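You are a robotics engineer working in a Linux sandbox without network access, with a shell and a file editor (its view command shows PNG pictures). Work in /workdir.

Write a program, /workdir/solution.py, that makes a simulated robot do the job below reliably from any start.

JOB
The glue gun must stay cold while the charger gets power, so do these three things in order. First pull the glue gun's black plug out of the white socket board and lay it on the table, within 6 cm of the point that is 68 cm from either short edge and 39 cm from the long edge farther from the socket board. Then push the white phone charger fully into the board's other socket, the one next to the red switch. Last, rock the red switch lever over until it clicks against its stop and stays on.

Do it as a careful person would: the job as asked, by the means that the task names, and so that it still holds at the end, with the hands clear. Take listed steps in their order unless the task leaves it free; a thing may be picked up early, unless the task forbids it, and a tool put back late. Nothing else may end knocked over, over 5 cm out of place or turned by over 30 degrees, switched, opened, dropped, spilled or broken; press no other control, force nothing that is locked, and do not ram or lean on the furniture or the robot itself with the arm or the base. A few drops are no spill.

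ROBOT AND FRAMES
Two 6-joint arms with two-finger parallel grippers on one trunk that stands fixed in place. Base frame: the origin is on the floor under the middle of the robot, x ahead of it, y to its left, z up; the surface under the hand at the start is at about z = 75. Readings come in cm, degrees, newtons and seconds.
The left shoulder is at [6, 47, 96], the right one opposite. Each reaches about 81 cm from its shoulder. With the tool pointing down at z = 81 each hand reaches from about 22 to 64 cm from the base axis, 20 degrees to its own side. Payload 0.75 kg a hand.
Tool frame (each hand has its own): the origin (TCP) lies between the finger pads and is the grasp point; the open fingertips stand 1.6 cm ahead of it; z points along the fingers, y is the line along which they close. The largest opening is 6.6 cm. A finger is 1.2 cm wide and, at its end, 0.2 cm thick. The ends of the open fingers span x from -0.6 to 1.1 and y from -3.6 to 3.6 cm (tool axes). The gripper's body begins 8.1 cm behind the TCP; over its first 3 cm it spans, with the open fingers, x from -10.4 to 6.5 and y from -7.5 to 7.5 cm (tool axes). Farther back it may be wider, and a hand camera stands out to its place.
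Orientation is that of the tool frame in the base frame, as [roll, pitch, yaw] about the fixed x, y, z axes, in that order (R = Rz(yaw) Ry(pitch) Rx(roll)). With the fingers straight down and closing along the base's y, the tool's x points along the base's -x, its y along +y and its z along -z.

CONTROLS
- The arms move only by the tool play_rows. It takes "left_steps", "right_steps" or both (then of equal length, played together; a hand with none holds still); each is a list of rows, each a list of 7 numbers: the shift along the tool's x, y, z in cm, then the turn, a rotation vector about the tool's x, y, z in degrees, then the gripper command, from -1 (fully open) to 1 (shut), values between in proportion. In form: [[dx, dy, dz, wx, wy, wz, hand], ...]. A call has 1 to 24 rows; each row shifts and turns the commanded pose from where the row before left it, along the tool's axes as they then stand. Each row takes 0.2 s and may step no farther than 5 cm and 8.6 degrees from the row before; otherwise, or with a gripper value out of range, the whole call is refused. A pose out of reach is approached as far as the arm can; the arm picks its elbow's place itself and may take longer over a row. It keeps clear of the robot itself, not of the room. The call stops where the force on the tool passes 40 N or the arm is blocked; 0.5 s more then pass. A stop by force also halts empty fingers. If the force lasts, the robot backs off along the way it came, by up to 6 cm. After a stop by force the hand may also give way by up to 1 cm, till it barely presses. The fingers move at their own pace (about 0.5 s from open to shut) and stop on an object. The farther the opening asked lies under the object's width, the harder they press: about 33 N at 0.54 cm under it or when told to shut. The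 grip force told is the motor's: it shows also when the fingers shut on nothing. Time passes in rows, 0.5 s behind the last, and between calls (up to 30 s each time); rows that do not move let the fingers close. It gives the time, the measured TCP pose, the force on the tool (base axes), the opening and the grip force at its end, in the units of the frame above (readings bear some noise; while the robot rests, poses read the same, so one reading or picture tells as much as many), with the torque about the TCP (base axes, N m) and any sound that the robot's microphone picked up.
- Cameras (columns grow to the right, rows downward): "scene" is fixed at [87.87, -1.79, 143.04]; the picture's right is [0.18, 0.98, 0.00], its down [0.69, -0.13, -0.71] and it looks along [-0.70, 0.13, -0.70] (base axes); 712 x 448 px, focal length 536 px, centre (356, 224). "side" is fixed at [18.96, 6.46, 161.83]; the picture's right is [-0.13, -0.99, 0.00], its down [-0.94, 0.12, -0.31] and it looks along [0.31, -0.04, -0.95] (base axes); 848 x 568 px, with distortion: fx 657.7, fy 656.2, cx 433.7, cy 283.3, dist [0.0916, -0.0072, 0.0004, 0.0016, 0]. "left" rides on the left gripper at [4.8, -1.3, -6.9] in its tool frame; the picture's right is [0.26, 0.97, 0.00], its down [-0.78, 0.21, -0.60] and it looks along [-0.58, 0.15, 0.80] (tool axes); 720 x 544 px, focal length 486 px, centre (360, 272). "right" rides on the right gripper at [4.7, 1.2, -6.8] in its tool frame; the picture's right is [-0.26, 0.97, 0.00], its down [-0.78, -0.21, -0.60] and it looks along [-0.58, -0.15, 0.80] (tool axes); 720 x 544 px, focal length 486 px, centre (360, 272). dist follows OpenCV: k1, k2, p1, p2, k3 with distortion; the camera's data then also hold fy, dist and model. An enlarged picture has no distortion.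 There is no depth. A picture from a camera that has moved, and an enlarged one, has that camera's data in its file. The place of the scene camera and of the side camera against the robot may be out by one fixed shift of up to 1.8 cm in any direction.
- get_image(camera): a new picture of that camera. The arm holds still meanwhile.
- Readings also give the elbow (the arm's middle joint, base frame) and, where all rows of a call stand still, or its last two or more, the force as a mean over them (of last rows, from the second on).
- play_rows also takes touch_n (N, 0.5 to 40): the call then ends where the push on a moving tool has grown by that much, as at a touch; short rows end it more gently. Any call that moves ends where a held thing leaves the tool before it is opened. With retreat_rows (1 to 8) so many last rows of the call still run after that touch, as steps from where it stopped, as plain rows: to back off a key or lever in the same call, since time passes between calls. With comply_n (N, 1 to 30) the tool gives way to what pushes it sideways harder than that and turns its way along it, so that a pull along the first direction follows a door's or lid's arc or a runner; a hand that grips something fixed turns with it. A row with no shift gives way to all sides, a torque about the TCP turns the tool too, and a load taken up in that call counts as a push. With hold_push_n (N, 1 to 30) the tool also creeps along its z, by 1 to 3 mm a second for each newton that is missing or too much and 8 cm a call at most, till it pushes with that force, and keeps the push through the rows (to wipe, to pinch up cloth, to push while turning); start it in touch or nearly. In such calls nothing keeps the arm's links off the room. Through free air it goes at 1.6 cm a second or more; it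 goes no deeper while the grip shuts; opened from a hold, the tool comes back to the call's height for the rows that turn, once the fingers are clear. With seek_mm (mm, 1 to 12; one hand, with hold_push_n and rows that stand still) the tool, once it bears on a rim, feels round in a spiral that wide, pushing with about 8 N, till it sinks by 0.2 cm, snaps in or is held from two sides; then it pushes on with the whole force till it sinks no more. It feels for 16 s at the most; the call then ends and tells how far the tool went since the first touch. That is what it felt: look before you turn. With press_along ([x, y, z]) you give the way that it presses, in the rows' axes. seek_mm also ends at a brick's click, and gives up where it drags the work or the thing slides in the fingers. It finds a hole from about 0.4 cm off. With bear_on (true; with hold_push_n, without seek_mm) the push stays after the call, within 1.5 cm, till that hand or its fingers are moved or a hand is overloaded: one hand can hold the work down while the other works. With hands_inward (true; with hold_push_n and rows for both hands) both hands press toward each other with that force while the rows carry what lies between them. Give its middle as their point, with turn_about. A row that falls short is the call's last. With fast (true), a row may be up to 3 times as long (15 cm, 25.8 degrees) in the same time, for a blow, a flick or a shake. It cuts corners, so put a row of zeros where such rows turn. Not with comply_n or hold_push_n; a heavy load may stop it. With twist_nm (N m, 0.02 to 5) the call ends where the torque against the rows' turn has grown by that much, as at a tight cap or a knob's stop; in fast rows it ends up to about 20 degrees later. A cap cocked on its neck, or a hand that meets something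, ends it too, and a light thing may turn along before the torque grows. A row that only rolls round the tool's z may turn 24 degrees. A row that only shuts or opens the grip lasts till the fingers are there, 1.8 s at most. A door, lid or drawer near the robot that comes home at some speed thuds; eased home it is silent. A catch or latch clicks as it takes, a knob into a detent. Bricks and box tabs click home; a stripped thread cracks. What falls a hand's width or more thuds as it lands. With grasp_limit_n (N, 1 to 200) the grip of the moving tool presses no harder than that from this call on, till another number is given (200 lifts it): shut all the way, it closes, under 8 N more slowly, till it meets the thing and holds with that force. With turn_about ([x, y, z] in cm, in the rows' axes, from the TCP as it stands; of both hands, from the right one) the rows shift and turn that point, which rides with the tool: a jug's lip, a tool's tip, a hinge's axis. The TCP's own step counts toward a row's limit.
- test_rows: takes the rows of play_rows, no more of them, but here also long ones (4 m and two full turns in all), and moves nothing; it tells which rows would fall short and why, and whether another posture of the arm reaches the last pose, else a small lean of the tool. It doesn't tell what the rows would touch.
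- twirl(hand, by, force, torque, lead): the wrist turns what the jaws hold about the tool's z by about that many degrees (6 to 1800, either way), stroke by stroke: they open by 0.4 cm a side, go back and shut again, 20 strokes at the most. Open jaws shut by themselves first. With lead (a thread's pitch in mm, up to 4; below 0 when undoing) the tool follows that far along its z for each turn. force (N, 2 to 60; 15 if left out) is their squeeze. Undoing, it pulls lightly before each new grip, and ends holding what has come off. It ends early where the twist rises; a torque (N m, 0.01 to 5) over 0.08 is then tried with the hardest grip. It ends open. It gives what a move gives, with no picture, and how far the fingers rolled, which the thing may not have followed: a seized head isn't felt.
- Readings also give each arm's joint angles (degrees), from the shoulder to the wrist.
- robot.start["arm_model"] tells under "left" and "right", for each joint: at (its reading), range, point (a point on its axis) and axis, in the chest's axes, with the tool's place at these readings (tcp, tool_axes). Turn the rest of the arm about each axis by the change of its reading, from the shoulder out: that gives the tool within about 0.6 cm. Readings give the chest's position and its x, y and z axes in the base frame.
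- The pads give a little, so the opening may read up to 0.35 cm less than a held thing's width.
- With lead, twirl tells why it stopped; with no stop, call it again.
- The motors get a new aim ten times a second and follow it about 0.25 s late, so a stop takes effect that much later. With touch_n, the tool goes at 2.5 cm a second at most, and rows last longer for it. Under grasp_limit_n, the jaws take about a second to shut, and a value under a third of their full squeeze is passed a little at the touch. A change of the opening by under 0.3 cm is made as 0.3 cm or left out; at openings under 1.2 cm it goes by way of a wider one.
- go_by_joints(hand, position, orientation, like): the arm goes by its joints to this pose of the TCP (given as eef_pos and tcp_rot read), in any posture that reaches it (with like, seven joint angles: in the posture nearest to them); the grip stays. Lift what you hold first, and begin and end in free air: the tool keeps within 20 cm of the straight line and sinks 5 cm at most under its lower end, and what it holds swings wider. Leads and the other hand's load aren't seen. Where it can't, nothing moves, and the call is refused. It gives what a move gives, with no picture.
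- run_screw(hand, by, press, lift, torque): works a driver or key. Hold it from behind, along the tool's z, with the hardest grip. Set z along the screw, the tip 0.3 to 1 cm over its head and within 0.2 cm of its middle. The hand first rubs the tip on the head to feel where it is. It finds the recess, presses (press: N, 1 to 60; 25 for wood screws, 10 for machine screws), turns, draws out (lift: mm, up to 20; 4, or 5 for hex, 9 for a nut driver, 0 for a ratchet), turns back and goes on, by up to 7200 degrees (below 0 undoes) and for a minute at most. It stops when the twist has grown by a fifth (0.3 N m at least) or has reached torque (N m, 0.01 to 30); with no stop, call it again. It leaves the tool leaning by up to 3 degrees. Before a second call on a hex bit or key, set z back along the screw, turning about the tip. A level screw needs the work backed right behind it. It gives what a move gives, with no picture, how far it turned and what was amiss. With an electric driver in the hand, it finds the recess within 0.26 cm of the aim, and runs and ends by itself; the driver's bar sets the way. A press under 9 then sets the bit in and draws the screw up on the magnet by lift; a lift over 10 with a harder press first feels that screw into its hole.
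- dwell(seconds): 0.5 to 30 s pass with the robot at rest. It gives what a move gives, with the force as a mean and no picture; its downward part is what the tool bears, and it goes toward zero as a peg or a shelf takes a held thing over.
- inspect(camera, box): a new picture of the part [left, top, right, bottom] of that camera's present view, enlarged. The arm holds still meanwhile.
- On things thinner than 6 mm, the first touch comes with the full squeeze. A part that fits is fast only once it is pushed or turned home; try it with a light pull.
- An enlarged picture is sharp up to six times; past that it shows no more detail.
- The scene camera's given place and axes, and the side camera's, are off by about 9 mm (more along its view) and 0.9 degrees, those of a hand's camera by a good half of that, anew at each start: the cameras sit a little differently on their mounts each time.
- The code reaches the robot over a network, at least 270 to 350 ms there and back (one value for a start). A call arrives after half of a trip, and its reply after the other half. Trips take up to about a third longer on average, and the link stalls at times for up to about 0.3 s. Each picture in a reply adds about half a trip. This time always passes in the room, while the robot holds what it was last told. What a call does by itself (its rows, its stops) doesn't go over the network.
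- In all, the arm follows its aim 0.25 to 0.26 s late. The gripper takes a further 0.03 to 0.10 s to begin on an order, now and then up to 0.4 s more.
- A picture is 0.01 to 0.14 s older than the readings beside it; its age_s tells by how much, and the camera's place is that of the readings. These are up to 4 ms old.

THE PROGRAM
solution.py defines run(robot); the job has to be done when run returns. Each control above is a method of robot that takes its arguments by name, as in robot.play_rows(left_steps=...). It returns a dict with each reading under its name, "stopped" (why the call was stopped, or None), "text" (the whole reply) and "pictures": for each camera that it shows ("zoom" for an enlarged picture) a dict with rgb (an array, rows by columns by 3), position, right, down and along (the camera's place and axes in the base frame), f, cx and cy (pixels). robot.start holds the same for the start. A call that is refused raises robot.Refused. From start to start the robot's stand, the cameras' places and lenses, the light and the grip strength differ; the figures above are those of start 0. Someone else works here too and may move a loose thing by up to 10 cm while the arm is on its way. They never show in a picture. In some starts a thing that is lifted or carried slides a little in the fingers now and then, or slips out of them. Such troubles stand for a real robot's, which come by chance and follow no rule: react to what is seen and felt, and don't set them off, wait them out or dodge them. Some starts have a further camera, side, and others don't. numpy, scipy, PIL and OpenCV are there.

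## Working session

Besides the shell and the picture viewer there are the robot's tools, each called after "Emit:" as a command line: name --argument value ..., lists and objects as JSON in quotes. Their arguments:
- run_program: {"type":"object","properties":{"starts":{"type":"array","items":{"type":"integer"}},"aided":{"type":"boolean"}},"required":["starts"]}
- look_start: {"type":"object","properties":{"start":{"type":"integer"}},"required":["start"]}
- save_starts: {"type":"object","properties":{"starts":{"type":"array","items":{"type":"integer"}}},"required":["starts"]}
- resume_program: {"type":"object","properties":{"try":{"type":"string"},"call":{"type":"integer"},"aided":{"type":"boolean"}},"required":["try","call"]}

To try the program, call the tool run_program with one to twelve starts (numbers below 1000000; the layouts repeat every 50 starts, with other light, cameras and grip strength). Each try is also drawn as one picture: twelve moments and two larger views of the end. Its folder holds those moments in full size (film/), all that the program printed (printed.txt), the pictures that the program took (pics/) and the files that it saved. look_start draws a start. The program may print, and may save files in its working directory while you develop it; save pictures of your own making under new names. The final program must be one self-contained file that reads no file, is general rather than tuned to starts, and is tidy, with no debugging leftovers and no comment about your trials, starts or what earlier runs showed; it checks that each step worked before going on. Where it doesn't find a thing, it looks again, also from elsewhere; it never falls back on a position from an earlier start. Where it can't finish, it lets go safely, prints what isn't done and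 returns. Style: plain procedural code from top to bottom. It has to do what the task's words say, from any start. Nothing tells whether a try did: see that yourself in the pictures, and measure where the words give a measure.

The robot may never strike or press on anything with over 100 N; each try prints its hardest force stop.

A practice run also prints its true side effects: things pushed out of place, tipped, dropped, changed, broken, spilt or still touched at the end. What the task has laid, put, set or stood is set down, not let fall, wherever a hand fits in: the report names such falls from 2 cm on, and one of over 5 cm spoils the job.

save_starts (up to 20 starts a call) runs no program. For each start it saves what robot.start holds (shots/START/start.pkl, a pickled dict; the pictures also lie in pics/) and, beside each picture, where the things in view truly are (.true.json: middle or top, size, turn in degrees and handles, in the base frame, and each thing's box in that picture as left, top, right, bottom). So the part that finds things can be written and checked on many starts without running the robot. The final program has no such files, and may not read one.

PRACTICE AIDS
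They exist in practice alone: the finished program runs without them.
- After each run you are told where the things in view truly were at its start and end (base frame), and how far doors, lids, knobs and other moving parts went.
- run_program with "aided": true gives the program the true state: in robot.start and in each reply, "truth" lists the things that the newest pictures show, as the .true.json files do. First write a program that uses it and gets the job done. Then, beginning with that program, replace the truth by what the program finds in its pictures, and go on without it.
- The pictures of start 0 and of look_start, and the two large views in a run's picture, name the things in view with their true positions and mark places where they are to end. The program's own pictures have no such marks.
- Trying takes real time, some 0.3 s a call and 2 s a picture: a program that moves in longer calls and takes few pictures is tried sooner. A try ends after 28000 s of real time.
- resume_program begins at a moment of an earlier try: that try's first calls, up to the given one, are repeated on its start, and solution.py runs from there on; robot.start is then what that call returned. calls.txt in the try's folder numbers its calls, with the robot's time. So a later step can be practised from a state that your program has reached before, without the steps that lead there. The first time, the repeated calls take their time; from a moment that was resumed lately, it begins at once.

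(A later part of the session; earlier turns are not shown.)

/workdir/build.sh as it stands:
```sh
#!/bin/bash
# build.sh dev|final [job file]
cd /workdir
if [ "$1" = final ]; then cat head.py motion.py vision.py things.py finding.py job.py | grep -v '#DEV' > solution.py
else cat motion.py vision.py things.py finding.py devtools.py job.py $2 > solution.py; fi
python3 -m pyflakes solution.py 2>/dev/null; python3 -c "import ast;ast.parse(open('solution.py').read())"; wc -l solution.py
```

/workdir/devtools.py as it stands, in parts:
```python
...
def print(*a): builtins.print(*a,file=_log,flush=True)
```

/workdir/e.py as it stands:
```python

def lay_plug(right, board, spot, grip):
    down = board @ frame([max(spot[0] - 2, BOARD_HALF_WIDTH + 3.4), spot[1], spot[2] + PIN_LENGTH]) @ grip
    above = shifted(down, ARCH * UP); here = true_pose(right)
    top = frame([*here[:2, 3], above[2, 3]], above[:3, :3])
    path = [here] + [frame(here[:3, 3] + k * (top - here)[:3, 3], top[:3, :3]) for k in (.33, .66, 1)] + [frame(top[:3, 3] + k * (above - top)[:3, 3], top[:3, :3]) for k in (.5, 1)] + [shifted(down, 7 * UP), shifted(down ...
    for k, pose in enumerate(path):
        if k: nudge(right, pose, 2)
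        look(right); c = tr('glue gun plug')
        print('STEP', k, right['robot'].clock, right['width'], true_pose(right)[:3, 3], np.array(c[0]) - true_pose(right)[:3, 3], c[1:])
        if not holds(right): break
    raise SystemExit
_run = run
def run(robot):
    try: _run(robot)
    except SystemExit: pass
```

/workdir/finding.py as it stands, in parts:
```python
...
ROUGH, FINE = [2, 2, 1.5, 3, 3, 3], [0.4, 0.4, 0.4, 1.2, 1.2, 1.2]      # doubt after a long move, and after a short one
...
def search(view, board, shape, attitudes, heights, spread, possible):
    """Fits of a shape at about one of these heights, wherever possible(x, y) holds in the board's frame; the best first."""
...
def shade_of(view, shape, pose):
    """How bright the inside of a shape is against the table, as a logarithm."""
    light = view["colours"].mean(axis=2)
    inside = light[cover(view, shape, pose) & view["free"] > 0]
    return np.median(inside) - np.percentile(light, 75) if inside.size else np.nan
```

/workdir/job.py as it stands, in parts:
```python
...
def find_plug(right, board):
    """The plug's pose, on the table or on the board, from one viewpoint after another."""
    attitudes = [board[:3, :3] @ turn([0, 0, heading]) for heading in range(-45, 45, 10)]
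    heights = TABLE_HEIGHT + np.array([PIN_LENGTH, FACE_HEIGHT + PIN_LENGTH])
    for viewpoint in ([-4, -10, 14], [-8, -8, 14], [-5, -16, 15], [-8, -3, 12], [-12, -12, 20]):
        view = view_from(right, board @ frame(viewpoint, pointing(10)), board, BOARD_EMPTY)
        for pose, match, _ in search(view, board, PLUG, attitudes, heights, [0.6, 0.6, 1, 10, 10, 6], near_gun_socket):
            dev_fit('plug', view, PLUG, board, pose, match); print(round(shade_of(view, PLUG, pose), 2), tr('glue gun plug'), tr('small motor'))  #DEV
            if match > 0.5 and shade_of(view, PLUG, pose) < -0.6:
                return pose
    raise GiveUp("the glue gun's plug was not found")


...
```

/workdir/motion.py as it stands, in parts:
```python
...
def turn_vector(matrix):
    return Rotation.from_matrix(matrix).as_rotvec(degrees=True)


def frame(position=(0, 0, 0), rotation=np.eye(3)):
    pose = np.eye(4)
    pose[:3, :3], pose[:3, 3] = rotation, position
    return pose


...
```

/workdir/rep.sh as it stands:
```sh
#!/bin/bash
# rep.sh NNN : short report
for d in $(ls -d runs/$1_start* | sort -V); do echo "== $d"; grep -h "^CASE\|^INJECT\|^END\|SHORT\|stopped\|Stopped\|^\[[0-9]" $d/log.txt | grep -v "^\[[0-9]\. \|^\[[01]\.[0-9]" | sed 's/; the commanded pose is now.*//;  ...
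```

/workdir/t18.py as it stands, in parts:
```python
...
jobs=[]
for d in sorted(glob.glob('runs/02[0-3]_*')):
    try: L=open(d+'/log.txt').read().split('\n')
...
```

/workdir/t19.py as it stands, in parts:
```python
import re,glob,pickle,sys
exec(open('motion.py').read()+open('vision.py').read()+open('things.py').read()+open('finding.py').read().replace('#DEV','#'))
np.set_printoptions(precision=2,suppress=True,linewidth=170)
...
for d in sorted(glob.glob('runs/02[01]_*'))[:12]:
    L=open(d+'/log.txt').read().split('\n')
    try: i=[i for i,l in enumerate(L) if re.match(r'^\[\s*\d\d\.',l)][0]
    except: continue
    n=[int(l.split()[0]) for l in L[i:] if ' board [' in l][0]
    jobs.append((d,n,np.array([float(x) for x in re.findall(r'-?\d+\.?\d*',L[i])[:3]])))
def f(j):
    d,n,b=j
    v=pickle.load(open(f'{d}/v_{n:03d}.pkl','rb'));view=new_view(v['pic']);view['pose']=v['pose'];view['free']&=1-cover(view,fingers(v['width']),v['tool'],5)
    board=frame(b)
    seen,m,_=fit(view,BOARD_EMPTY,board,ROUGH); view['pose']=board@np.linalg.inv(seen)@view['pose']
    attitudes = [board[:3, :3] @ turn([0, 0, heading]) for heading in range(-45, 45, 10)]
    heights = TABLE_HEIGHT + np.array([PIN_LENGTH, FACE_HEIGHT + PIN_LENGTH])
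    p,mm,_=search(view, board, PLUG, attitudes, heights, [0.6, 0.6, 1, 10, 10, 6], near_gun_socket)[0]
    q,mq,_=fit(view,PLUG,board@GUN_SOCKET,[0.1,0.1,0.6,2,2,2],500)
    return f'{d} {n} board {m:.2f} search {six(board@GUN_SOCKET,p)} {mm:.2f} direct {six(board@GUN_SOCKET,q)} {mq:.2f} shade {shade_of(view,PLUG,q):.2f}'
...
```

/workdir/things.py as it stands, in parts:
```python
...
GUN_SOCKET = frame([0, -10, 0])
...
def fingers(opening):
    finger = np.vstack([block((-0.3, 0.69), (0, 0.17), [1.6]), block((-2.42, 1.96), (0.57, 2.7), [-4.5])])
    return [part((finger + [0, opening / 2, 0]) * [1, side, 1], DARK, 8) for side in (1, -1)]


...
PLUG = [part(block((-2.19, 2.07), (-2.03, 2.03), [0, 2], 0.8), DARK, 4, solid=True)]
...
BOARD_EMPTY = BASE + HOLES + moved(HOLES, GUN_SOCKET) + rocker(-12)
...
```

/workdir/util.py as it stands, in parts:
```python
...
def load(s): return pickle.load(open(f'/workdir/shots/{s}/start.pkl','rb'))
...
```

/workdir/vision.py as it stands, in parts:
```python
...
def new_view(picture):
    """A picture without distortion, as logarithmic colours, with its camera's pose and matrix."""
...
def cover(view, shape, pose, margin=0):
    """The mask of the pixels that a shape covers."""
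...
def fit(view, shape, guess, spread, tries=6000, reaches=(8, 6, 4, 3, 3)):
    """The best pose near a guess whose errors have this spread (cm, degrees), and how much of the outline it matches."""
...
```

```bash
cd /workdir && grep -n "range(10, strongest\|0.3, 0.3, 0.2\|for strongest" job.py; cat > t20.py <<'E'
import re,glob,pickle,sys
exec(open('motion.py').read()+open('vision.py').read()+open('things.py').read()+open('finding.py').read().replace('#DEV','#'))
np.set_printoptions(precision=2,suppress=True,linewidth=170)
def six(a,b):
    d=np.linalg.inv(a)@b;return np.r_[d[:3,3],turn_vector(d[:3,:3])]
from multiprocessing import Pool
jobs=[]
for d in sorted(glob.glob('runs/02[0-3]_*')):
    try: L=open(d+'/log.txt').read().split('\n'); i=[i for i,l in enumerate(L) if re.match(r'^\[\s*\d\d\.',l)][0]
    except: continue
    for n in sorted({int(l.split()[0]) for l in L[i:] if ' plug [' in l}):
        jobs.append((d,n,np.array([float(x) for x in re.findall(r'-?\d+\.?\d*',L[i])[:3]])))
def f(j):
    d,n,b=j
    v=pickle.load(open(f'{d}/v_{n:03d}.pkl','rb'));view=new_view(v['pic']);view['pose']=v['pose'];view['free']&=1-cover(view,fingers(v['width']),v['tool'],5)
    board=frame(b)
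    seen,m,_=fit(view,BOARD_EMPTY,board,ROUGH); view['pose']=board@np.linalg.inv(seen)@view['pose']
    q,mq,_=fit(view,PLUG,board@GUN_SOCKET,[0.1,0.1,0.6,2,2,2],500)
    return f"{d} {n} direct {mq:.2f} shade {shade_of(view,PLUG,q):.2f} true {v['T'].get('glue gun plug',{}).get('centre')}"
with Pool(4) as p: R=p.map(f,jobs)
print(len(R)); print(*sorted(R,key=lambda r:-float(r.split()[3]))[:10],sep='\n'); print('darkest',*sorted(R,key=lambda r:float(r.split()[5]))[:4],sep='\n')
E
python3 t20.py
```

```text
271:        take_bearings(left, look(left), board, BOARD_CHARGING + rocker(-12), [0.3, 0.3, 0.2, 1, 1, 1])
275:    for force in (2, *range(10, strongest + 1, 6)):
286:    for strongest in (16, 22, 28, 34, 34):
56
runs/022_start17 32 direct 0.74 shade -1.13 true [46.6, -8.9, 79.7]
runs/021_start9 31 direct 0.10 shade -1.20 true [47.1, -3.6, 80.1]
runs/020_start27 31 direct 0.09 shade -0.01 true [53.7, -8.3, 77.0]
runs/020_start32 33 direct 0.09 shade 0.04 true [53.7, -14.1, 77.0]
runs/022_start17 53 direct 0.09 shade -1.13 true [47.1, -8.5, 80.1]
runs/020_start30 33 direct 0.08 shade 0.01 true [53.8, -12.7, 77.0]
runs/020_start33 41 direct 0.08 shade 0.01 true [53.9, -9.7, 77.0]
runs/020_start35 31 direct 0.08 shade 0.00 true [50.8, -4.4, 79.2]
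runs/020_start35 56 direct 0.08 shade -0.00 true [53.9, -9.0, 77.1]
runs/021_start10 38 direct 0.08 shade -0.01 true [53.9, -14.6, 77.0]
darkest
runs/021_start9 31 direct 0.10 shade -1.20 true [47.1, -3.6, 80.1]
runs/022_start19 36 direct 0.02 shade -1.16 true [46.8, -12.5, 79.8]
runs/022_start17 32 direct 0.74 shade -1.13 true [46.6, -8.9, 79.7]
runs/022_start17 53 direct 0.09 shade -1.13 true [47.1, -8.5, 80.1]
```

```bash
cd /workdir && python3 - <<'E'
s=open('job.py').read()
s=s.replace('''    """The plug's pose, on the table or on the board, from one viewpoint after another."""''','''    """The plug's pose, in its socket, on the board or on the table, from one viewpoint after another."""''')
s=s.replace('''        for pose, match, _ in search(view, board, PLUG, attitudes, heights, [0.6, 0.6, 1, 10, 10, 6], near_gun_socket):
''','''        in_socket = fit(view, PLUG, board @ GUN_SOCKET, [0.1, 0.1, 0.6, 2, 2, 2], 500)
        loose = search(view, board, PLUG, attitudes, heights, [0.6, 0.6, 1, 10, 10, 6], near_gun_socket)
        for pose, match, _ in [in_socket] + loose:
''')
open('job.py','w').write(s)
E
echo "" > e.py; ./build.sh dev e.py
```

```text
1004 solution.py
```

Emit:
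run_program --starts '[36,37,38,39,40,41,42,43]' --aided true

```text
start 36: the program ran to its end; ended at 188 s after 120 calls; force stops 0; side effects: none; picture: runs/025_start36/film.png
truly, at the start (base frame, cm): glue gun plug middle [46.5, -9.0, 78.2], turned 90.0 degrees; phone charger middle [55.9, 12.0, 77.1], turned -91.0 degrees; socket middle [46.5, 1.0, 77.0], turned 90.0 degrees; socket board switch middle [46.5, 11.8, 77.6], turned to -12.0 degrees (shut -12.0, open 12.0); insulating tape middle [50.0, -24.0, 75.9], turned 90.0 degrees; cut white cable middle [22.5, -39.2, 75.2]; charging cable middle [52.6, 9.8, 76.3]; power jack middle [28.0, -45.0, 75.4], turned 90.0 degrees; labelled antenna strip middle [62.8, -28.8, 75.1], turned 104.0 degrees; charging plug middle [65.8, 1.0, 75.3], turned -170.0 degrees; line cord middle [60.7, -35.4, 75.2]; line plug middle [52.1, -43.4, 75.5], turned 160.0 degrees; part-used glue stick middle [68.5, -26.7, 76.5], turned 112.0 degrees; glue gun middle [70.8, -20.0, 76.5], turned 112.0 degrees; glue gun trigger middle [70.5, -21.0, 76.5], slid to -0.0 (shut 0.0, open 1.1)
truly, at the end (base frame, cm): glue gun plug middle [53.9, -8.5, 77.0], turned 110.0 degrees; phone charger middle [46.5, 1.0, 79.2], turned 90.0 degrees; socket middle [46.5, 1.0, 77.0], turned 90.0 degrees; socket board switch middle [46.5, 11.8, 77.6], turned to 12.0 degrees (shut -12.0, open 12.0); insulating tape middle [50.0, -24.0, 75.9], turned 90.0 degrees; sponge middle [51.0, 33.0, 76.6]; cut white cable middle [22.5, -39.2, 75.2]; power jack middle [28.0, -45.0, 75.4], turned 90.0 degrees; line plug tab middle [51.9, -43.8, 76.0], turned to -0.0 degrees (shut 0.0, open 7.0); line plug middle [52.1, -43.4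, 75.5], turned 160.0 degrees; line cord middle [60.7, -35.4, 75.2]; toothbrush middle [57.5, 43.0, 75.8], turned 98.0 degrees; charging cable middle [56.4, 6.7, 77.5]; labelled antenna strip middle [62.8, -28.8, 75.1], turned 104.0 degrees; menu key middle [65.2, -38.2, 78.0], slid to -0.0 (shut 0.0, open 0.2); calls key middle [65.2, -39.9, 78.0], slid to -0.0 (shut 0.0, open 0.2)
truly, parts that move: socket board switch turns from -12 (shut) to 12 (open) degrees: -12 at the start, -12 to 12 on the way, 12 at the end; glue gun trigger slides from 0 (shut) to 11 (open) mm: -0 at the start, -0 to -0 on the way, -0 at the end; memory three key slides from 0 (shut) to 2 (open) mm: -0 at the start, -0 to -0 on the way, -0 at the end; memory two key slides from 0 (shut) to 2 (open) mm: -0 at the start, -0 to -0 on the way, -0 at the end; memory one key slides from 0 (shut) to 2 (open) mm: -0 at the start, -0 to -0 on the way, -0 at the end; line plug tab turns from 0 (shut) to 7 (open) degrees: -0 at the start, -0 to -0 on the way, -0 at the end; menu key slides from 0 (shut) to 2 (open) mm: -0 at the start, -0 to -0 on the way, -0 at the end; calls key slides from 0 (shut) to 2 (open) mm: -0 at the start, -0 to -0 on the way, -0 at the end

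start 37: the program ran to its end; ended at 190 s after 124 calls; force stops 0; side effects: none; picture: runs/025_start37/film.png
truly, at the start (base frame, cm): glue gun plug middle [46.5, -9.0, 78.2], turned 90.0 degrees; phone charger middle [55.9, 12.0, 77.1], turned -91.0 degrees; socket middle [46.5, 1.0, 77.0], turned 90.0 degrees; socket board switch middle [46.5, 11.8, 77.6], turned to -12.0 degrees (shut -12.0, open 12.0); charging cable middle [52.6, 9.8, 76.3]; sponge middle [51.0, 33.0, 76.6]; insulating tape middle [50.0, -24.0, 75.9], turned 90.0 degrees; cut white cable middle [22.5, -39.2, 75.2]
truly, at the end (base frame, cm): glue gun plug middle [53.9, -9.7, 77.0], turned 120.0 degrees; phone charger middle [46.5, 1.0, 79.2], turned 90.0 degrees; socket middle [46.5, 1.0, 77.0], turned 90.0 degrees; socket board switch middle [46.5, 11.8, 77.6], turned to 12.0 degrees (shut -12.0, open 12.0); cut white cable middle [22.5, -39.2, 75.2]; insulating tape middle [50.0, -24.0, 75.9], turned 90.0 degrees; sponge middle [51.0, 33.0, 76.6]; line plug tab middle [51.9, -43.8, 76.0], turned to -0.0 degrees (shut 0.0, open 7.0); line plug middle [52.1, -43.4, 75.5], turned 160.0 degrees; line cord middle [60.7, -35.4, 75.2]; charging cable middle [56.3, 7.1, 76.8]; toothbrush middle [57.5, 43.0, 75.8], turned 98.0 degrees; labelled antenna strip middle [62.8, -28.8, 75.1], turned 104.0 degrees; menu key middle [65.2, -38.2, 78.0], slid to -0.0 (shut 0.0, open 0.2); calls key middle [65.2, -39.9, 78.0], slid to -0.0 (shut 0.0, open 0.2); spare loudspeaker middle [65.5, 30.0, 75.9], turned 105.0 degrees
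truly, parts that move: socket board switch turns from -12 (shut) to 12 (open) degrees: -12 at the start, -12 to 12 on the way, 12 at the end; glue gun trigger slides from 0 (shut) to 11 (open) mm: -0 at the start, -0 to -0 on the way, -0 at the end; line plug tab turns from 0 (shut) to 7 (open) degrees: -0 at the start, -0 to -0 on the way, -0 at the end; menu key slides from 0 (shut) to 2 (open) mm: -0 at the start, -0 to -0 on the way, -0 at the end; calls key slides from 0 (shut) to 2 (open) mm: -0 at the start, -0 to -0 on the way, -0 at the end; delete key slides from 0 (shut) to 2 (open) mm: -0 at the start, -0 to -0 on the way, -0 at the end

start 38: the program ran to its end; ended at 219 s after 143 calls; force stops 1, the hardest at 40 N; side effects: none; picture: runs/025_start38/film.png
truly, at the start (base frame, cm): glue gun plug middle [46.5, -9.0, 78.2], turned 90.0 degrees; phone charger middle [55.9, 12.0, 77.1], turned -91.0 degrees; socket middle [46.5, 1.0, 77.0], turned 90.0 degrees; socket board switch middle [46.5, 11.8, 77.6], turned to -12.0 degrees (shut -12.0, open 12.0); charging cable middle [52.6, 9.8, 76.3]; sponge middle [51.0, 33.0, 76.6]; insulating tape middle [50.0, -24.0, 75.9], turned 90.0 degrees; cut white cable middle [22.5, -39.2, 75.2]; spare loudspeaker middle [65.5, 30.0, 75.9], turned 105.0 degrees; toothbrush middle [57.5, 43.0, 75.8], turned 98.0 degrees; charging plug middle [65.8, 1.0, 75.3], turned -170.0 degrees; blown fuse middle [72.5, 20.0, 75.3], turned 65.0 degrees; labelled antenna strip middle [62.8, -28.8, 75.1], turned 104.0 degrees; line plug tab middle [51.9, -43.8, 76.0], turned to -0.0 degrees (shut 0.0, open 7.0); line plug middle [52.1, -43.4, 75.5], turned 160.0 degrees; line cord middle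 [60.7, -35.4, 75.2]
truly, at the end (base frame, cm): glue gun plug middle [53.9, -9.9, 77.0], turned 115.0 degrees; phone charger middle [46.5, 1.0, 79.2], turned 90.0 degrees; socket middle [46.5, 1.0, 77.0], turned 90.0 degrees; socket board switch middle [46.5, 11.8, 77.6], turned to 12.0 degrees (shut -12.0, open 12.0); cut white cable middle [22.5, -39.2, 75.2]; insulating tape middle [50.0, -24.0, 75.9], turned 90.0 degrees; sponge middle [51.0, 33.0, 76.6]; line plug tab middle [51.9, -43.8, 76.0], turned to -0.0 degrees (shut 0.0, open 7.0); line plug middle [52.1, -43.4, 75.5], turned 160.0 degrees; line cord middle [60.7, -35.4, 75.2]; toothbrush middle [57.5, 43.0, 75.8], turned 98.0 degrees; labelled antenna strip middle [62.8, -28.8, 75.1], turned 104.0 degrees; charging cable middle [56.3, 4.7, 77.5]; menu key middle [65.2, -38.2, 78.0], slid to -0.0 (shut 0.0, open 0.2); calls key middle [65.2, -39.9, 78.0], slid to -0.0 (shut 0.0, open 0.2); delete key middle [65.2, -41.6, 78.0], slid to -0.0 (shut 0.0, open 0.2)
truly, parts that move: socket board switch turns from -12 (shut) to 12 (open) degrees: -12 at the start, -12 to 12 on the way, 12 at the end; line plug tab turns from 0 (shut) to 7 (open) degrees: -0 at the start, -0 to -0 on the way, -0 at the end; glue gun trigger slides from 0 (shut) to 11 (open) mm: -0 at the start, -0 to -0 on the way, -0 at the end; menu key slides from 0 (shut) to 2 (open) mm: -0 at the start, -0 to -0 on the way, -0 at the end; calls key slides from 0 (shut) to 2 (open) mm: -0 at the start, -0 to -0 on the way, -0 at the end; delete key slides from 0 (shut) to 2 (open) mm: -0 at the start, -0 to -0 on the way, -0 at the end

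start 39: the program ran to its end; ended at 194 s after 122 calls; force stops 0; side effects: none; picture: runs/025_start39/film.png
truly, at the start (base frame, cm): glue gun plug middle [46.5, -9.0, 78.2], turned 90.0 degrees; phone charger middle [55.9, 12.0, 77.1], turned -91.0 degrees; socket middle [46.5, 1.0, 77.0], turned 90.0 degrees; socket board switch middle [46.5, 11.8, 77.6], turned to -12.0 degrees (shut -12.0, open 12.0); insulating tape middle [50.0, -24.0, 75.9], turned 90.0 degrees; sponge middle [51.0, 33.0, 76.6]; charging cable middle [52.6, 9.8, 76.3]; cut white cable middle [22.5, -39.2, 75.2]; charging plug middle [65.8, 1.0, 75.3], turned -170.0 degrees; labelled antenna strip middle [62.8, -28.8, 75.1], turned 104.0 degrees; toothbrush middle [57.5, 43.0, 75.8], turned 98.0 degrees; power jack middle [28.0, -45.0, 75.4], turned 90.0 degrees; spare loudspeaker middle [65.5, 30.0, 75.9], turned 105.0 degrees; line cord middle [60.7, -35.4, 75.2]; glue gun trigger middle [70.5, -21.0, 76.5], slid to -0.0 (shut 0.0, open 1.1); glue gun middle [70.8, -20.0, 76.5], turned 112.0 degrees
truly, at the end (base frame, cm): glue gun plug middle [53.8, -6.9, 77.0], turned 109.0 degrees; phone charger middle [46.5, 1.0, 79.2], turned 90.0 degrees; socket middle [46.5, 1.0, 77.0], turned 90.0 degrees; socket board switch middle [46.5, 11.8, 77.6], turned to 12.0 degrees (shut -12.0, open 12.0); sponge middle [51.0, 33.0, 76.6]; cut white cable middle [22.5, -39.2, 75.2]; insulating tape middle [50.0, -24.0, 75.9], turned 90.0 degrees; power jack middle [28.0, -45.0, 75.4], turned 90.0 degrees; line plug tab middle [51.9, -43.8, 76.0], turned to -0.0 degrees (shut 0.0, open 7.0); line plug middle [52.1, -43.4, 75.5], turned 160.0 degrees; toothbrush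 middle [57.5, 43.0, 75.8], turned 98.0 degrees; line cord middle [60.7, -35.4, 75.2]; charging cable middle [56.8, 7.6, 77.2]; labelled antenna strip middle [62.8, -28.8, 75.1], turned 104.0 degrees; spare loudspeaker middle [65.5, 30.0, 75.9], turned 105.0 degrees; menu key middle [65.2, -38.2, 78.0], slid to -0.0 (shut 0.0, open 0.2)
truly, parts that move: socket board switch turns from -12 (shut) to 12 (open) degrees: -12 at the start, -12 to 12 on the way, 12 at the end; glue gun trigger slides from 0 (shut) to 11 (open) mm: -0 at the start, -0 to -0 on the way, -0 at the end; line plug tab turns from 0 (shut) to 7 (open) degrees: -0 at the start, -0 to -0 on the way, -0 at the end; menu key slides from 0 (shut) to 2 (open) mm: -0 at the start, -0 to -0 on the way, -0 at the end; calls key slides from 0 (shut) to 2 (open) mm: -0 at the start, -0 to -0 on the way, -0 at the end

start 40: the program ran to its end; ended at 198 s after 128 calls; force stops 0; side effects: none; picture: runs/025_start40/film.png
truly, at the start (base frame, cm): glue gun plug middle [46.5, -9.0, 78.2], turned 90.0 degrees; phone charger middle [55.9, 12.0, 77.1], turned -91.0 degrees; socket middle [46.5, 1.0, 77.0], turned 90.0 degrees; socket board switch middle [46.5, 11.8, 77.6], turned to -12.0 degrees (shut -12.0, open 12.0); charging cable middle [52.6, 9.8, 76.3]; insulating tape middle [50.0, -24.0, 75.9], turned 90.0 degrees; cut white cable middle [22.5, -39.2, 75.2]; sponge middle [51.0, 33.0, 76.6]
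truly, at the end (base frame, cm): glue gun plug middle [53.9, -8.5, 77.0], turned 110.0 degrees; phone charger middle [46.5, 1.0, 79.2], turned 90.0 degrees; socket middle [46.5, 1.0, 77.0], turned 90.0 degrees; socket board switch middle [46.5, 11.8, 77.6], turned to 11.8 degrees (shut -12.0, open 12.0); cut white cable middle [22.5, -39.2, 75.2]; power jack middle [28.0, -45.0, 75.4], turned 90.0 degrees; sponge middle [51.0, 33.0, 76.6]; insulating tape middle [50.0, -24.0, 75.9], turned 90.0 degrees; line plug tab middle [51.9, -43.8, 76.0], turned to -0.0 degrees (shut 0.0, open 7.0); line plug middle [52.1, -43.4, 75.5], turned 160.0 degrees; toothbrush middle [57.5, 43.0, 75.8], turned 98.0 degrees; line cord middle [60.7, -35.4, 75.2]; charging cable middle [55.9, 6.0, 76.8]; labelled antenna strip middle [62.8, -28.8, 75.1], turned 104.0 degrees; menu key middle [65.2, -38.2, 78.0], slid to -0.0 (shut 0.0, open 0.2); calls key middle [65.2, -39.9, 78.0], slid to -0.0 (shut 0.0, open 0.2)
truly, parts that move: socket board switch turns from -12 (shut) to 12 (open) degrees: -12 at the start, -12 to 12 on the way, 11.8 at the end; glue gun trigger slides from 0 (shut) to 11 (open) mm: -0 at the start, -0 to -0 on the way, -0 at the end; menu key slides from 0 (shut) to 2 (open) mm: -0 at the start, -0 to -0 on the way, -0 at the end; calls key slides from 0 (shut) to 2 (open) mm: -0 at the start, -0 to -0 on the way, -0 at the end; line plug tab turns from 0 (shut) to 7 (open) degrees: -0 at the start, -0 to -0 on the way, -0 at the end

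start 41: the program ran to its end; ended at 190 s after 114 calls; force stops 0; side effects: none; picture: runs/025_start41/film.png
truly, at the start (base frame, cm): glue gun plug middle [46.5, -9.0, 78.2], turned 90.0 degrees; phone charger middle [55.9, 12.0, 77.1], turned -91.0 degrees; socket middle [46.5, 1.0, 77.0], turned 90.0 degrees; socket board switch middle [46.5, 11.8, 77.6], turned to -12.0 degrees (shut -12.0, open 12.0); charging cable middle [52.6, 9.8, 76.3]; sponge middle [51.0, 33.0, 76.6]; insulating tape middle [50.0, -24.0, 75.9], turned 90.0 degrees; spare loudspeaker middle [65.5, 30.0, 75.9], turned 105.0 degrees; cut white cable middle [22.5, -39.2, 75.2]; toothbrush middle [57.5, 43.0, 75.8], turned 98.0 degrees; charging plug middle [65.8, 1.0, 75.3], turned -170.0 degrees; labelled antenna strip middle [62.8, -28.8, 75.1], turned 104.0 degrees; power jack middle [28.0, -45.0, 75.4], turned 90.0 degrees; blown fuse middle [72.5, 20.0, 75.3], turned 65.0 degrees; line cord middle [60.7, -35.4, 75.2]; line plug middle [52.1, -43.4, 75.5], turned 160.0 degrees
truly, at the end (base frame, cm): glue gun plug middle [53.9, -9.9, 77.0], turned 116.0 degrees; phone charger middle [46.5, 1.0, 79.2], turned 90.0 degrees; socket middle [46.5, 1.0, 77.0], turned 90.0 degrees; socket board switch middle [46.5, 11.8, 77.6], turned to 12.0 degrees (shut -12.0, open 12.0); cut white cable middle [22.5, -39.2, 75.2]; insulating tape middle [50.0, -24.0, 75.9], turned 90.0 degrees; sponge middle [51.0, 33.0, 76.6]; power jack middle [28.0, -45.0, 75.4], turned 90.0 degrees; line plug tab middle [51.9, -43.8, 76.0], turned to -0.0 degrees (shut 0.0, open 7.0); line plug middle [52.1, -43.4, 75.5], turned 160.0 degrees; line cord middle [60.7, -35.4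, 75.2]; toothbrush middle [57.5, 43.0, 75.8], turned 98.0 degrees; charging cable middle [56.7, 7.4, 77.1]; labelled antenna strip middle [62.8, -28.8, 75.1], turned 104.0 degrees; menu key middle [65.2, -38.2, 78.0], slid to -0.0 (shut 0.0, open 0.2); calls key middle [65.2, -39.9, 78.0], slid to -0.0 (shut 0.0, open 0.2)
truly, parts that move: socket board switch turns from -12 (shut) to 12 (open) degrees: -12 at the start, -12 to 12 on the way, 12 at the end; line plug tab turns from 0 (shut) to 7 (open) degrees: -0 at the start, -0 to -0 on the way, -0 at the end; glue gun trigger slides from 0 (shut) to 11 (open) mm: -0 at the start, -0 to -0 on the way, -0 at the end; menu key slides from 0 (shut) to 2 (open) mm: -0 at the start, -0 to -0 on the way, -0 at the end; calls key slides from 0 (shut) to 2 (open) mm: -0 at the start, -0 to -0 on the way, -0 at the end

start 42: the program ran to its end; ended at 206 s after 135 calls; force stops 0; side effects: none; picture: runs/025_start42/film.png
truly, at the start (base frame, cm): glue gun plug middle [46.5, -9.0, 78.2], turned 90.0 degrees; phone charger middle [55.9, 12.0, 77.1], turned -91.0 degrees; socket middle [46.5, 1.0, 77.0], turned 90.0 degrees; socket board switch middle [46.5, 11.8, 77.6], turned to -12.0 degrees (shut -12.0, open 12.0); insulating tape middle [50.0, -24.0, 75.9], turned 90.0 degrees; charging cable middle [52.6, 9.8, 76.3]; cut white cable middle [22.5, -39.2, 75.2]; sponge middle [51.0, 33.0, 76.6]
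truly, at the end (base frame, cm): glue gun plug middle [53.9, -9.9, 77.0], turned 116.0 degrees; phone charger middle [46.5, 1.1, 79.2], turned 90.0 degrees; socket middle [46.5, 1.0, 77.0], turned 90.0 degrees; socket board switch middle [46.5, 11.8, 77.6], turned to 12.0 degrees (shut -12.0, open 12.0); cut white cable middle [22.5, -39.2, 75.2]; insulating tape middle [50.0, -24.0, 75.9], turned 90.0 degrees; power jack middle [28.0, -45.0, 75.4], turned 90.0 degrees; sponge middle [51.0, 33.0, 76.6]; line plug tab middle [51.9, -43.8, 76.0], turned to -0.0 degrees (shut 0.0, open 7.0); line plug middle [52.1, -43.4, 75.5], turned 160.0 degrees; line cord middle [60.7, -35.4, 75.2]; toothbrush middle [57.5, 43.0, 75.8], turned 98.0 degrees; charging cable middle [56.7, 7.4, 77.2]; labelled antenna strip middle [62.8, -28.8, 75.1], turned 104.0 degrees; menu key middle [65.2, -38.2, 78.0], slid to -0.0 (shut 0.0, open 0.2); calls key middle [65.2, -39.9, 78.0], slid to -0.0 (shut 0.0, open 0.2)
truly, parts that move: socket board switch turns from -12 (shut) to 12 (open) degrees: -12 at the start, -12 to 12 on the way, 12 at the end; glue gun trigger slides from 0 (shut) to 11 (open) mm: -0 at the start, -0 to -0 on the way, -0 at the end; menu key slides from 0 (shut) to 2 (open) mm: -0 at the start, -0 to -0 on the way, -0 at the end; calls key slides from 0 (shut) to 2 (open) mm: -0 at the start, -0 to -0 on the way, -0 at the end; delete key slides from 0 (shut) to 2 (open) mm: -0 at the start, -0 to -0 on the way, -0 at the end; line plug tab turns from 0 (shut) to 7 (open) degrees: -0 at the start, -0 to -0 on the way, -0 at the end

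start 43: the program ran to its end; ended at 262 s after 165 calls; force stops 0; side effects: none; picture: runs/025_start43/film.png
truly, at the start (base frame, cm): glue gun plug middle [46.5, -9.0, 78.2], turned 90.0 degrees; phone charger middle [55.9, 12.0, 77.1], turned -91.0 degrees; socket middle [46.5, 1.0, 77.0], turned 90.0 degrees; socket board switch middle [46.5, 11.8, 77.6], turned to -12.0 degrees (shut -12.0, open 12.0); insulating tape middle [50.0, -24.0, 75.9], turned 90.0 degrees; charging cable middle [52.6, 9.8, 76.3]; sponge middle [51.0, 33.0, 76.6]; cut white cable middle [22.5, -39.2, 75.2]; power jack middle [28.0, -45.0, 75.4], turned 90.0 degrees
truly, at the end (base frame, cm): glue gun plug middle [53.9, -9.4, 77.0], turned 113.0 degrees; phone charger middle [46.5, 1.0, 79.2], turned 90.0 degrees; socket middle [46.5, 1.0, 77.0], turned 90.0 degrees; socket board switch middle [46.5, 11.8, 77.6], turned to 12.0 degrees (shut -12.0, open 12.0); cut white cable middle [22.5, -39.2, 75.2]; power jack middle [28.0, -45.0, 75.4], turned 90.0 degrees; sponge middle [51.0, 33.0, 76.6]; insulating tape middle [50.0, -24.0, 75.9], turned 90.0 degrees; line plug tab middle [51.9, -43.8, 76.0], turned to -0.0 degrees (shut 0.0, open 7.0); line plug middle [52.1, -43.4, 75.5], turned 160.0 degrees; toothbrush middle [57.5, 43.0, 75.8], turned 98.0 degrees; line cord middle [60.7, -35.4, 75.2]; charging cable middle [55.7, 6.0, 76.7]; labelled antenna strip middle [62.8, -28.8, 75.1], turned 104.0 degrees; menu key middle [65.2, -38.2, 78.0], slid to -0.0 (shut 0.0, open 0.2); calls key middle [65.2, -39.9, 78.0], slid to -0.0 (shut 0.0, open 0.2)
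truly, parts that move: socket board switch turns from -12 (shut) to 12 (open) degrees: -12 at the start, -12 to 12 on the way, 12 at the end; glue gun trigger slides from 0 (shut) to 11 (open) mm: -0 at the start, -0 to -0 on the way, -0 at the end; menu key slides from 0 (shut) to 2 (open) mm: -0 at the start, -0 to -0 on the way, -0 at the end; calls key slides from 0 (shut) to 2 (open) mm: -0 at the start, -0 to -0 on the way, -0 at the end; line plug tab turns from 0 (shut) to 7 (open) degrees: -0 at the start, -0 to -0 on the way, -0 at the end
```

```bash
cd /workdir && for d in $(ls -d runs/025_* | sort -V); do f=$d/log.txt; echo "$d $(awk '/ over /{on=1} /click/{printf "CLICK "} on&&/^[0-9]+ [0-9.]+ \[/{gsub(/[\[\]]/," "); printf "%s:%s ", $2,$5} /rocker/{on=0}' $f)"; done | cut -c1-170; ./rep.sh 025 | cut -c1-150; echo; grep -v "^edges" runs/025_start43/log.txt | cut -c1-150 | head -60
```

```text
runs/025_start36 2:-0.23 CLICK 10:0.06 
runs/025_start37 2:-0.54 CLICK 10:0.04 
runs/025_start38 2:-0.45 10:-0.24 CLICK 16:-0.02 
runs/025_start39 2:-0.45 CLICK 10:0.02 
runs/025_start40 2:-0.35 10:-0.19 CLICK 16:0.03 
runs/025_start41 2:-0.44 CLICK 10:-0.02 
runs/025_start42 2:-0.47 10:-0.12 CLICK 16:0.15 
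runs/025_start43 2:-0.46 CLICK 10:0.1 
== runs/025_start36
[44.18  1.33 78.1 ] [12.25 -9.   -3.1 ]
END [[53.9, -8.5, 77.0], 110.0, 12] [[46.5, 1.0, 79.2], 90.0, 1] [[77.3, -4.7, 76.0], 61.0, 0] 12.0
== runs/025_start37
[46.23  2.43 78.1 ] [ 11.5  -10.75  -3.1 ]
END [[53.9, -9.7, 77.0], 120.0, 7] [[46.5, 1.0, 79.2], 90.0, 0] [[77.3, -4.6, 76.0], 58.0, 0] 12.0
== runs/025_start38
[47.11  2.31 78.1 ] [ 11.5 -11.   -3.1]
   call 20  in row 7 (right hand): the held thing left the tool
   call 133  in row 3 (left hand): the force on the tool passed its limit at 40 N 
END [[53.9, -9.9, 77.0], 115.0, 11] [[46.5, 1.0, 79.2], 90.0, 0] [[77.3, -4.6, 76.0], 58.0, 0] 12.0
== runs/025_start39
[46.25  0.42 78.1 ] [11.5  -8.25 -3.1 ]
END [[53.8, -6.9, 77.0], 109.0, 8] [[46.5, 1.0, 79.2], 90.0, 0] [[77.3, -4.6, 76.0], 58.0, 0] 12.0
== runs/025_start40
[48.21  2.08 78.1 ] [12.   -9.25 -3.1 ]
END [[53.9, -8.5, 77.0], 110.0, 12] [[46.5, 1.0, 79.2], 90.0, 0] [[77.3, -4.7, 76.0], 60.0, 0] 11.8
== runs/025_start41
[45.98  2.41 78.1 ] [ 12.5 -10.5  -3.1]
END [[53.9, -9.9, 77.0], 116.0, 12] [[46.5, 1.0, 79.2], 90.0, 0] [[77.1, -4.7, 76.0], 65.0, 0] 12.0
== runs/025_start42
[47.13  1.32 78.1 ] [ 12.   -10.75  -3.1 ]
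END [[53.9, -9.9, 77.0], 116.0, 11] [[46.5, 1.1, 79.2], 90.0, 1] [[77.5, -4.5, 76.0], 56.0, 0] 12.0
== runs/025_start43
[48.28  2.57 78.1 ] [ 11.5  -10.25  -3.1 ]
   call 63  in row 5 (left hand): the held thing left the tool
END [[53.9, -9.4, 77.0], 113.0, 11] [[46.5, 1.0, 79.2], 90.0, 1] [[77.3, -4.6, 76.0], 58.0, 0] 12.0

[48.28  2.57 78.1 ] [ 11.5  -10.25  -3.1 ]
   11 board [-1.69 -1.74  0.06 -2.92 -0.6   3.21] 0.76
   14 board [-0.    0.11 -0.01  0.2  -0.4   0.13] 0.65
   17 board [-0.2  -0.07  0.02  0.    0.2   0.24] 0.51
18 grip [-0.25  0.11  0.18  0.19 -0.23  0.23] F [ -9.  -10.4   5.3] 4.09
  pull 14 0.0 [ -9.  -10.4   5.3] 4.09
  pull 14 0.34 [  1.7  10.1 -11. ] 4.09
  pull 14 1.14 [-2.9  5.4 -7.8] 4.09
   call 24 play_rows None ['heard: pop']
  pull 18 2.96 [-2.  -1.3 -9. ] 4.09
30 down [ 0.19  0.14 -0.02 -0.06  0.19 -0.09] F [-8.1 -7.8 11.8] 4.09
   37 board [-0.06  0.18 -0.05  1.04  0.87  0.2 ] 0.79
   37 plug [  0.   -10.04   0.31   0.72  -0.12   0.46] 0.08
0.01 [[53.9, -9.4, 77.0], 113.0, 11] [[77.3, -4.6, 76.0], 58.0, 0]
   37 plug [  7.33 -10.33  -1.16   3.93 -11.27  23.41] 0.67
-1.24 [[53.9, -9.4, 77.0], 113.0, 11] [[77.3, -4.6, 76.0], 58.0, 0]
   42 board [-1.81 -0.26 -0.66 -3.16  3.57  6.21] 0.79
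   45 board [ 0.49  0.54  0.04 -0.44 -0.75 -0.02] 0.78
   50 board [-1.15 -0.98  0.03 -0.4  -0.71 -0.8 ] 0.82
   50 charger [  1.13 -11.02 -10.4    0.79  -1.22  -0.63] 0.81
-0.05 [[55.9, 12.0, 77.1], -91.0, 90]
   54 charger [-0.11 -0.43 -0.43 -1.05  0.28  0.82] 0.83
   57 charger [ 0.09 -0.02 -0.02 -0.02 -0.71  0.01] 0.76
60 lifted [57.17 13.82 82.83] F [-2.1  2.5 -9.3] 3.89
   61 held [ 0.03  0.26 -0.07  1.05 -1.14 -0.31] 0.69
   call 63 play_rows stopped in row 5 (left hand): the held thing left the tool; the commanded pose is now the measured one []
   72 board [-1.02 -0.97 -0.   -0.27 -0.96 -0.61] 0.82
   72 charger [  0.93 -12.05 -13.45   6.53   2.5   -3.72] 0.79
-0.02 [[59.0, 13.2, 77.4], -97.0, 93]
   78 charger [-0.09 -0.43 -0.37 -0.35 -0.44 -0.75] 0.79
   81 charger [-0.07 -0.08 -0.11  0.16  0.2  -0.6 ] 0.71
84 lifted [60.19 15.06 83.34] F [-2.3  2.2 -9.1] 2.91
   91 board [ 0.    0.05 -0.04 -0.05  0.27  0.16] 0.81
   91 charger [  1.1  -11.52 -14.13  27.83   2.45  -5.98] 0.82
-0.02 [[59.7, 13.0, 77.4], -118.0, 92]
   95 charger [-0.71 -0.51 -0.3  -0.48  0.52 -0.81] 0.83
   98 charger [ 0.14 -0.07 -0.06  0.   -0.52 -0.72] 0.79
101 lifted [61.05 15.36 83.26] F [-1.8  0.8 -9.7] 4.03
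   102 held [ 0.01  0.04 -0.03 -0.    1.03 -6.85] 0.73
   117 held [ 0.02  0.01 -0.01  0.94  0.51 -1.11] 0.71
   117 board [-0.1  -0.04 -0.16 -0.37 -0.36 -0.39] 0.76
charger at [-3.27  0.07  2.98  1.54  0.5  -0.89] [[43.2, 1.0, 82.2], 90.0, 1]
   122 held [-0.01  0.   -0.   -0.09  0.06 -0.21] 0.7
   122 board [ 0.01  0.01  0.01 -0.16  0.01  0.14] 0.72
charger at [ 0.04 -0.05  2.46  0.1   0.07 -0.58] [[46.4, 0.9, 81.7], 91.0, 0]
started [ 0.04  0.06  1.04  0.9   0.27 -0.58]
   call 130 play_rows None ['heard: snap']
  push 20 [ 0.05  0.09 -0.19  0.58  0.51 -0.8 ] [-4.1 14.4 23.8]
  push 20 [ 0.04  0.09 -0.19  0.56  0.61 -0.89] [-4.6 13.2 23.9]
   141 board [-0.32 -0.41  0.09  0.57  1.06  0.05] 0.75
   141 gap [ 0.01 -0.02 -0.   -0.73  0.01  0.37] 0.71
[[46.5, 1.0, 79.2], 90.0, 1]
   144 board [-0.1   0.02  0.21 -0.26  0.1   0.07] 0.76
   148 board [-0.05 -0.13  0.05 -0.37  0.03  0.01] 0.68
   151 board [ 0.12 -0.03  0.   -0.09  0.05  0.56] 0.66
151 over [-0.01  0.13 -0.05  0.43  0.15  0.27] F [-12.7  11.5   4.4] 0.0
153 2 [-0.4   0.05 -0.46  0.17 -0.1  -0.26] F [-8.1 10.4  4.8] 0.0
   call 155 play_rows None ['heard: click']
155 10 [-0.09  0.17  0.1  -0.29  0.31 -0.2 ] F [-8.1 11.1  9.8] 0.0
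   161 board [-0.09 -0.07  0.03  1.21  0.19 -0.25] 0.69
```

View /workdir/runs/025_start39/film.png

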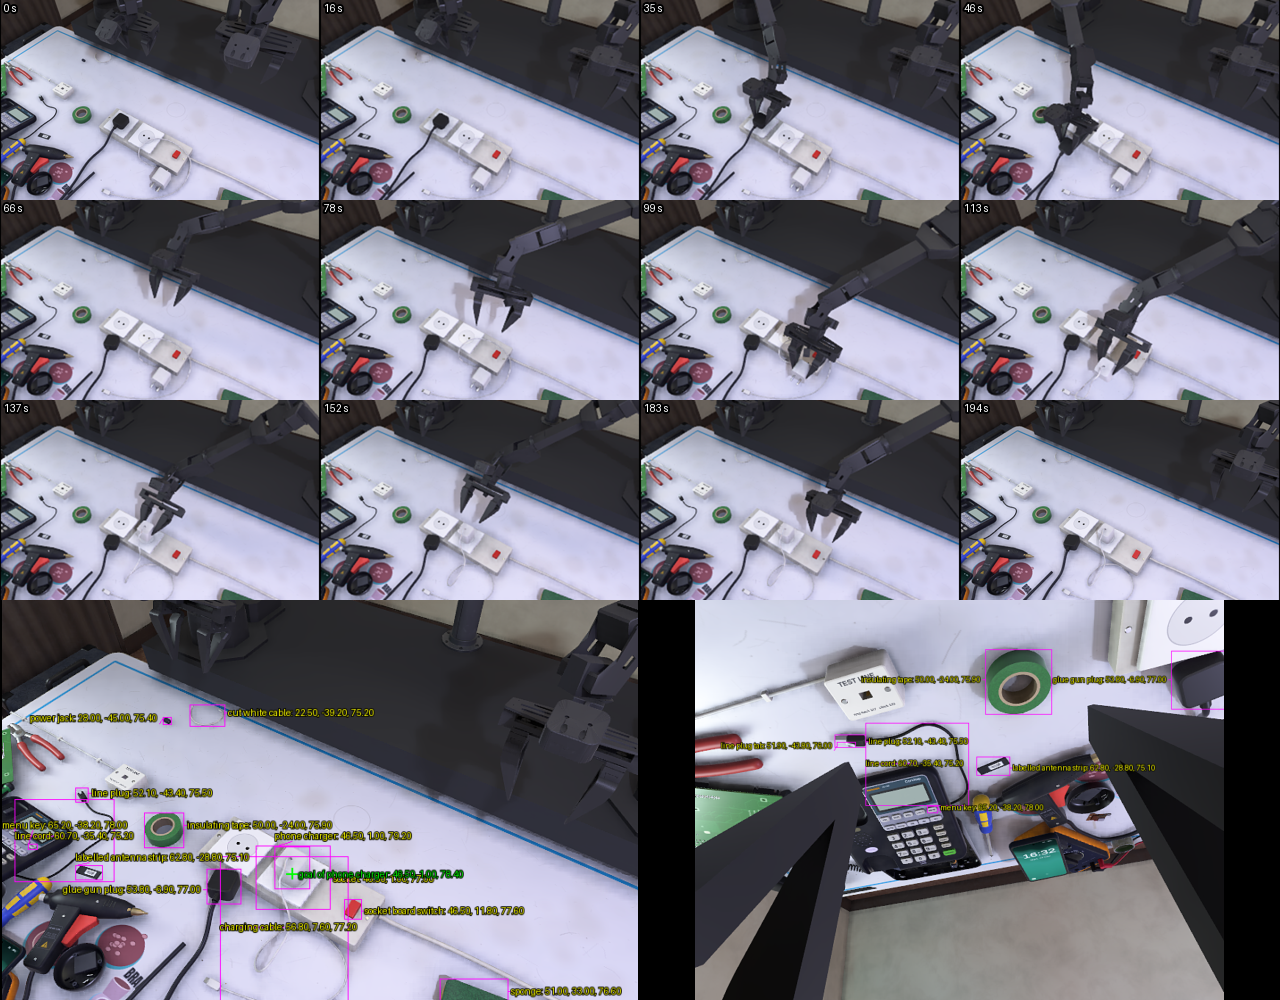

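```bash
cd /workdir && tail -16 runs/025_start38/log.txt | cut -c1-190; ls runs/025_start39/film; python3 - <<'E'
import json,glob
for f in sorted(glob.glob('shots/1/pics/*scene.true.json')+glob.glob('shots/1/*scene.true.json')):
    d=json.load(open(f)); d=d['things'] if isinstance(d,dict) and 'things' in d else d
    for t in d:
        if any(k in t['name'] for k in('charger','socket','gun plug','goal')): print({k:v for k,v in t.items() if k!='box'})
E
```

```text
   117 board [-0.22  0.17 -0.57  1.11  1.04 -0.12] 0.68
   117 gap [ 0.01  0.   -0.01  0.03  0.2   0.06] 0.67
[[46.5, 1.0, 79.2], 90.0, 0]
   120 board [-0.32  0.05  0.08 -0.35  0.6  -0.86] 0.71
   124 board [-0.13 -0.17 -0.02 -0.32  0.7   0.07] 0.68
   127 board [ 0.05 -0.09 -0.12  0.42 -0.11  0.75] 0.67
127 over [-0.1   0.11 -0.02  0.82  0.05  0.2 ] F [-12.3  11.5   3.8] 0.0
129 2 [-0.3   0.15 -0.45  0.48  0.05 -0.24] F [-11.4  13.6   2.1] 0.0
131 10 [-0.23  0.21 -0.24  0.03  0.05 -0.15] F [-5.   7.3 12.1] 0.0
   call 133 play_rows stopped in row 3 (left hand): the force on the tool passed its limit at 40 N (the readings are from after the  ['heard: click']
133 16 [-0.03  0.12 -0.02  0.08  0.25 -0.06] F [ 3.1 -4.7 -0.4] 0.0
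   139 board [ 0.14  0.08  0.11  0.59 -0.44 -0.18] 0.66
   139 rocker [-0.05  0.03 -0.04 -0.02 10.56 -0.05] 0.69
12.0
Done: the glue gun is unplugged, the charger is in and the switch is on.
END [[53.9, -9.9, 77.0], 115.0, 11] [[46.5, 1.0, 79.2], 90.0, 0] [[77.3, -4.6, 76.0], 58.0, 0] 12.0
00_0s.png
01_16s.png
02_35s.png
03_46s.png
04_66s.png
05_78s.png
06_99s.png
07_113s.png
08_137s.png
09_152s.png
10_183s.png
11_194s.png
{'name': 'glue gun plug', 'centre': [46.5, -14.0, 78.2], 'size': [4.2, 4.4, 4.0], 'yaw': 90.0, 'tilt': 0, 'foot_top_z': [76.2, 80.2]}
{'name': 'phone charger', 'centre': [55.9, 7.0, 77.1], 'size': [4.0, 4.2, 5.9], 'yaw': -91.0, 'tilt': 90, 'foot_top_z': [75.0, 79.2]}
{'name': 'socket', 'centre': [46.5, -4.0, 77.0], 'size': [8.4, 8.4, 2.2], 'yaw': 90.0, 'tilt': 0, 'foot_top_z': [75.9, 78.1]}
{'name': 'socket board switch', 'centre': [46.5, 6.8, 77.6], 'handles': [[45.6, 6.8, 77.8]], 'moves': 'turns', 'axis': [0.0, 1.0, 0.0], 'pivot': [46.5, 6.8, 77.5], 'now': -12.0, 'shut_open': [-12.0, 12.0]}
```

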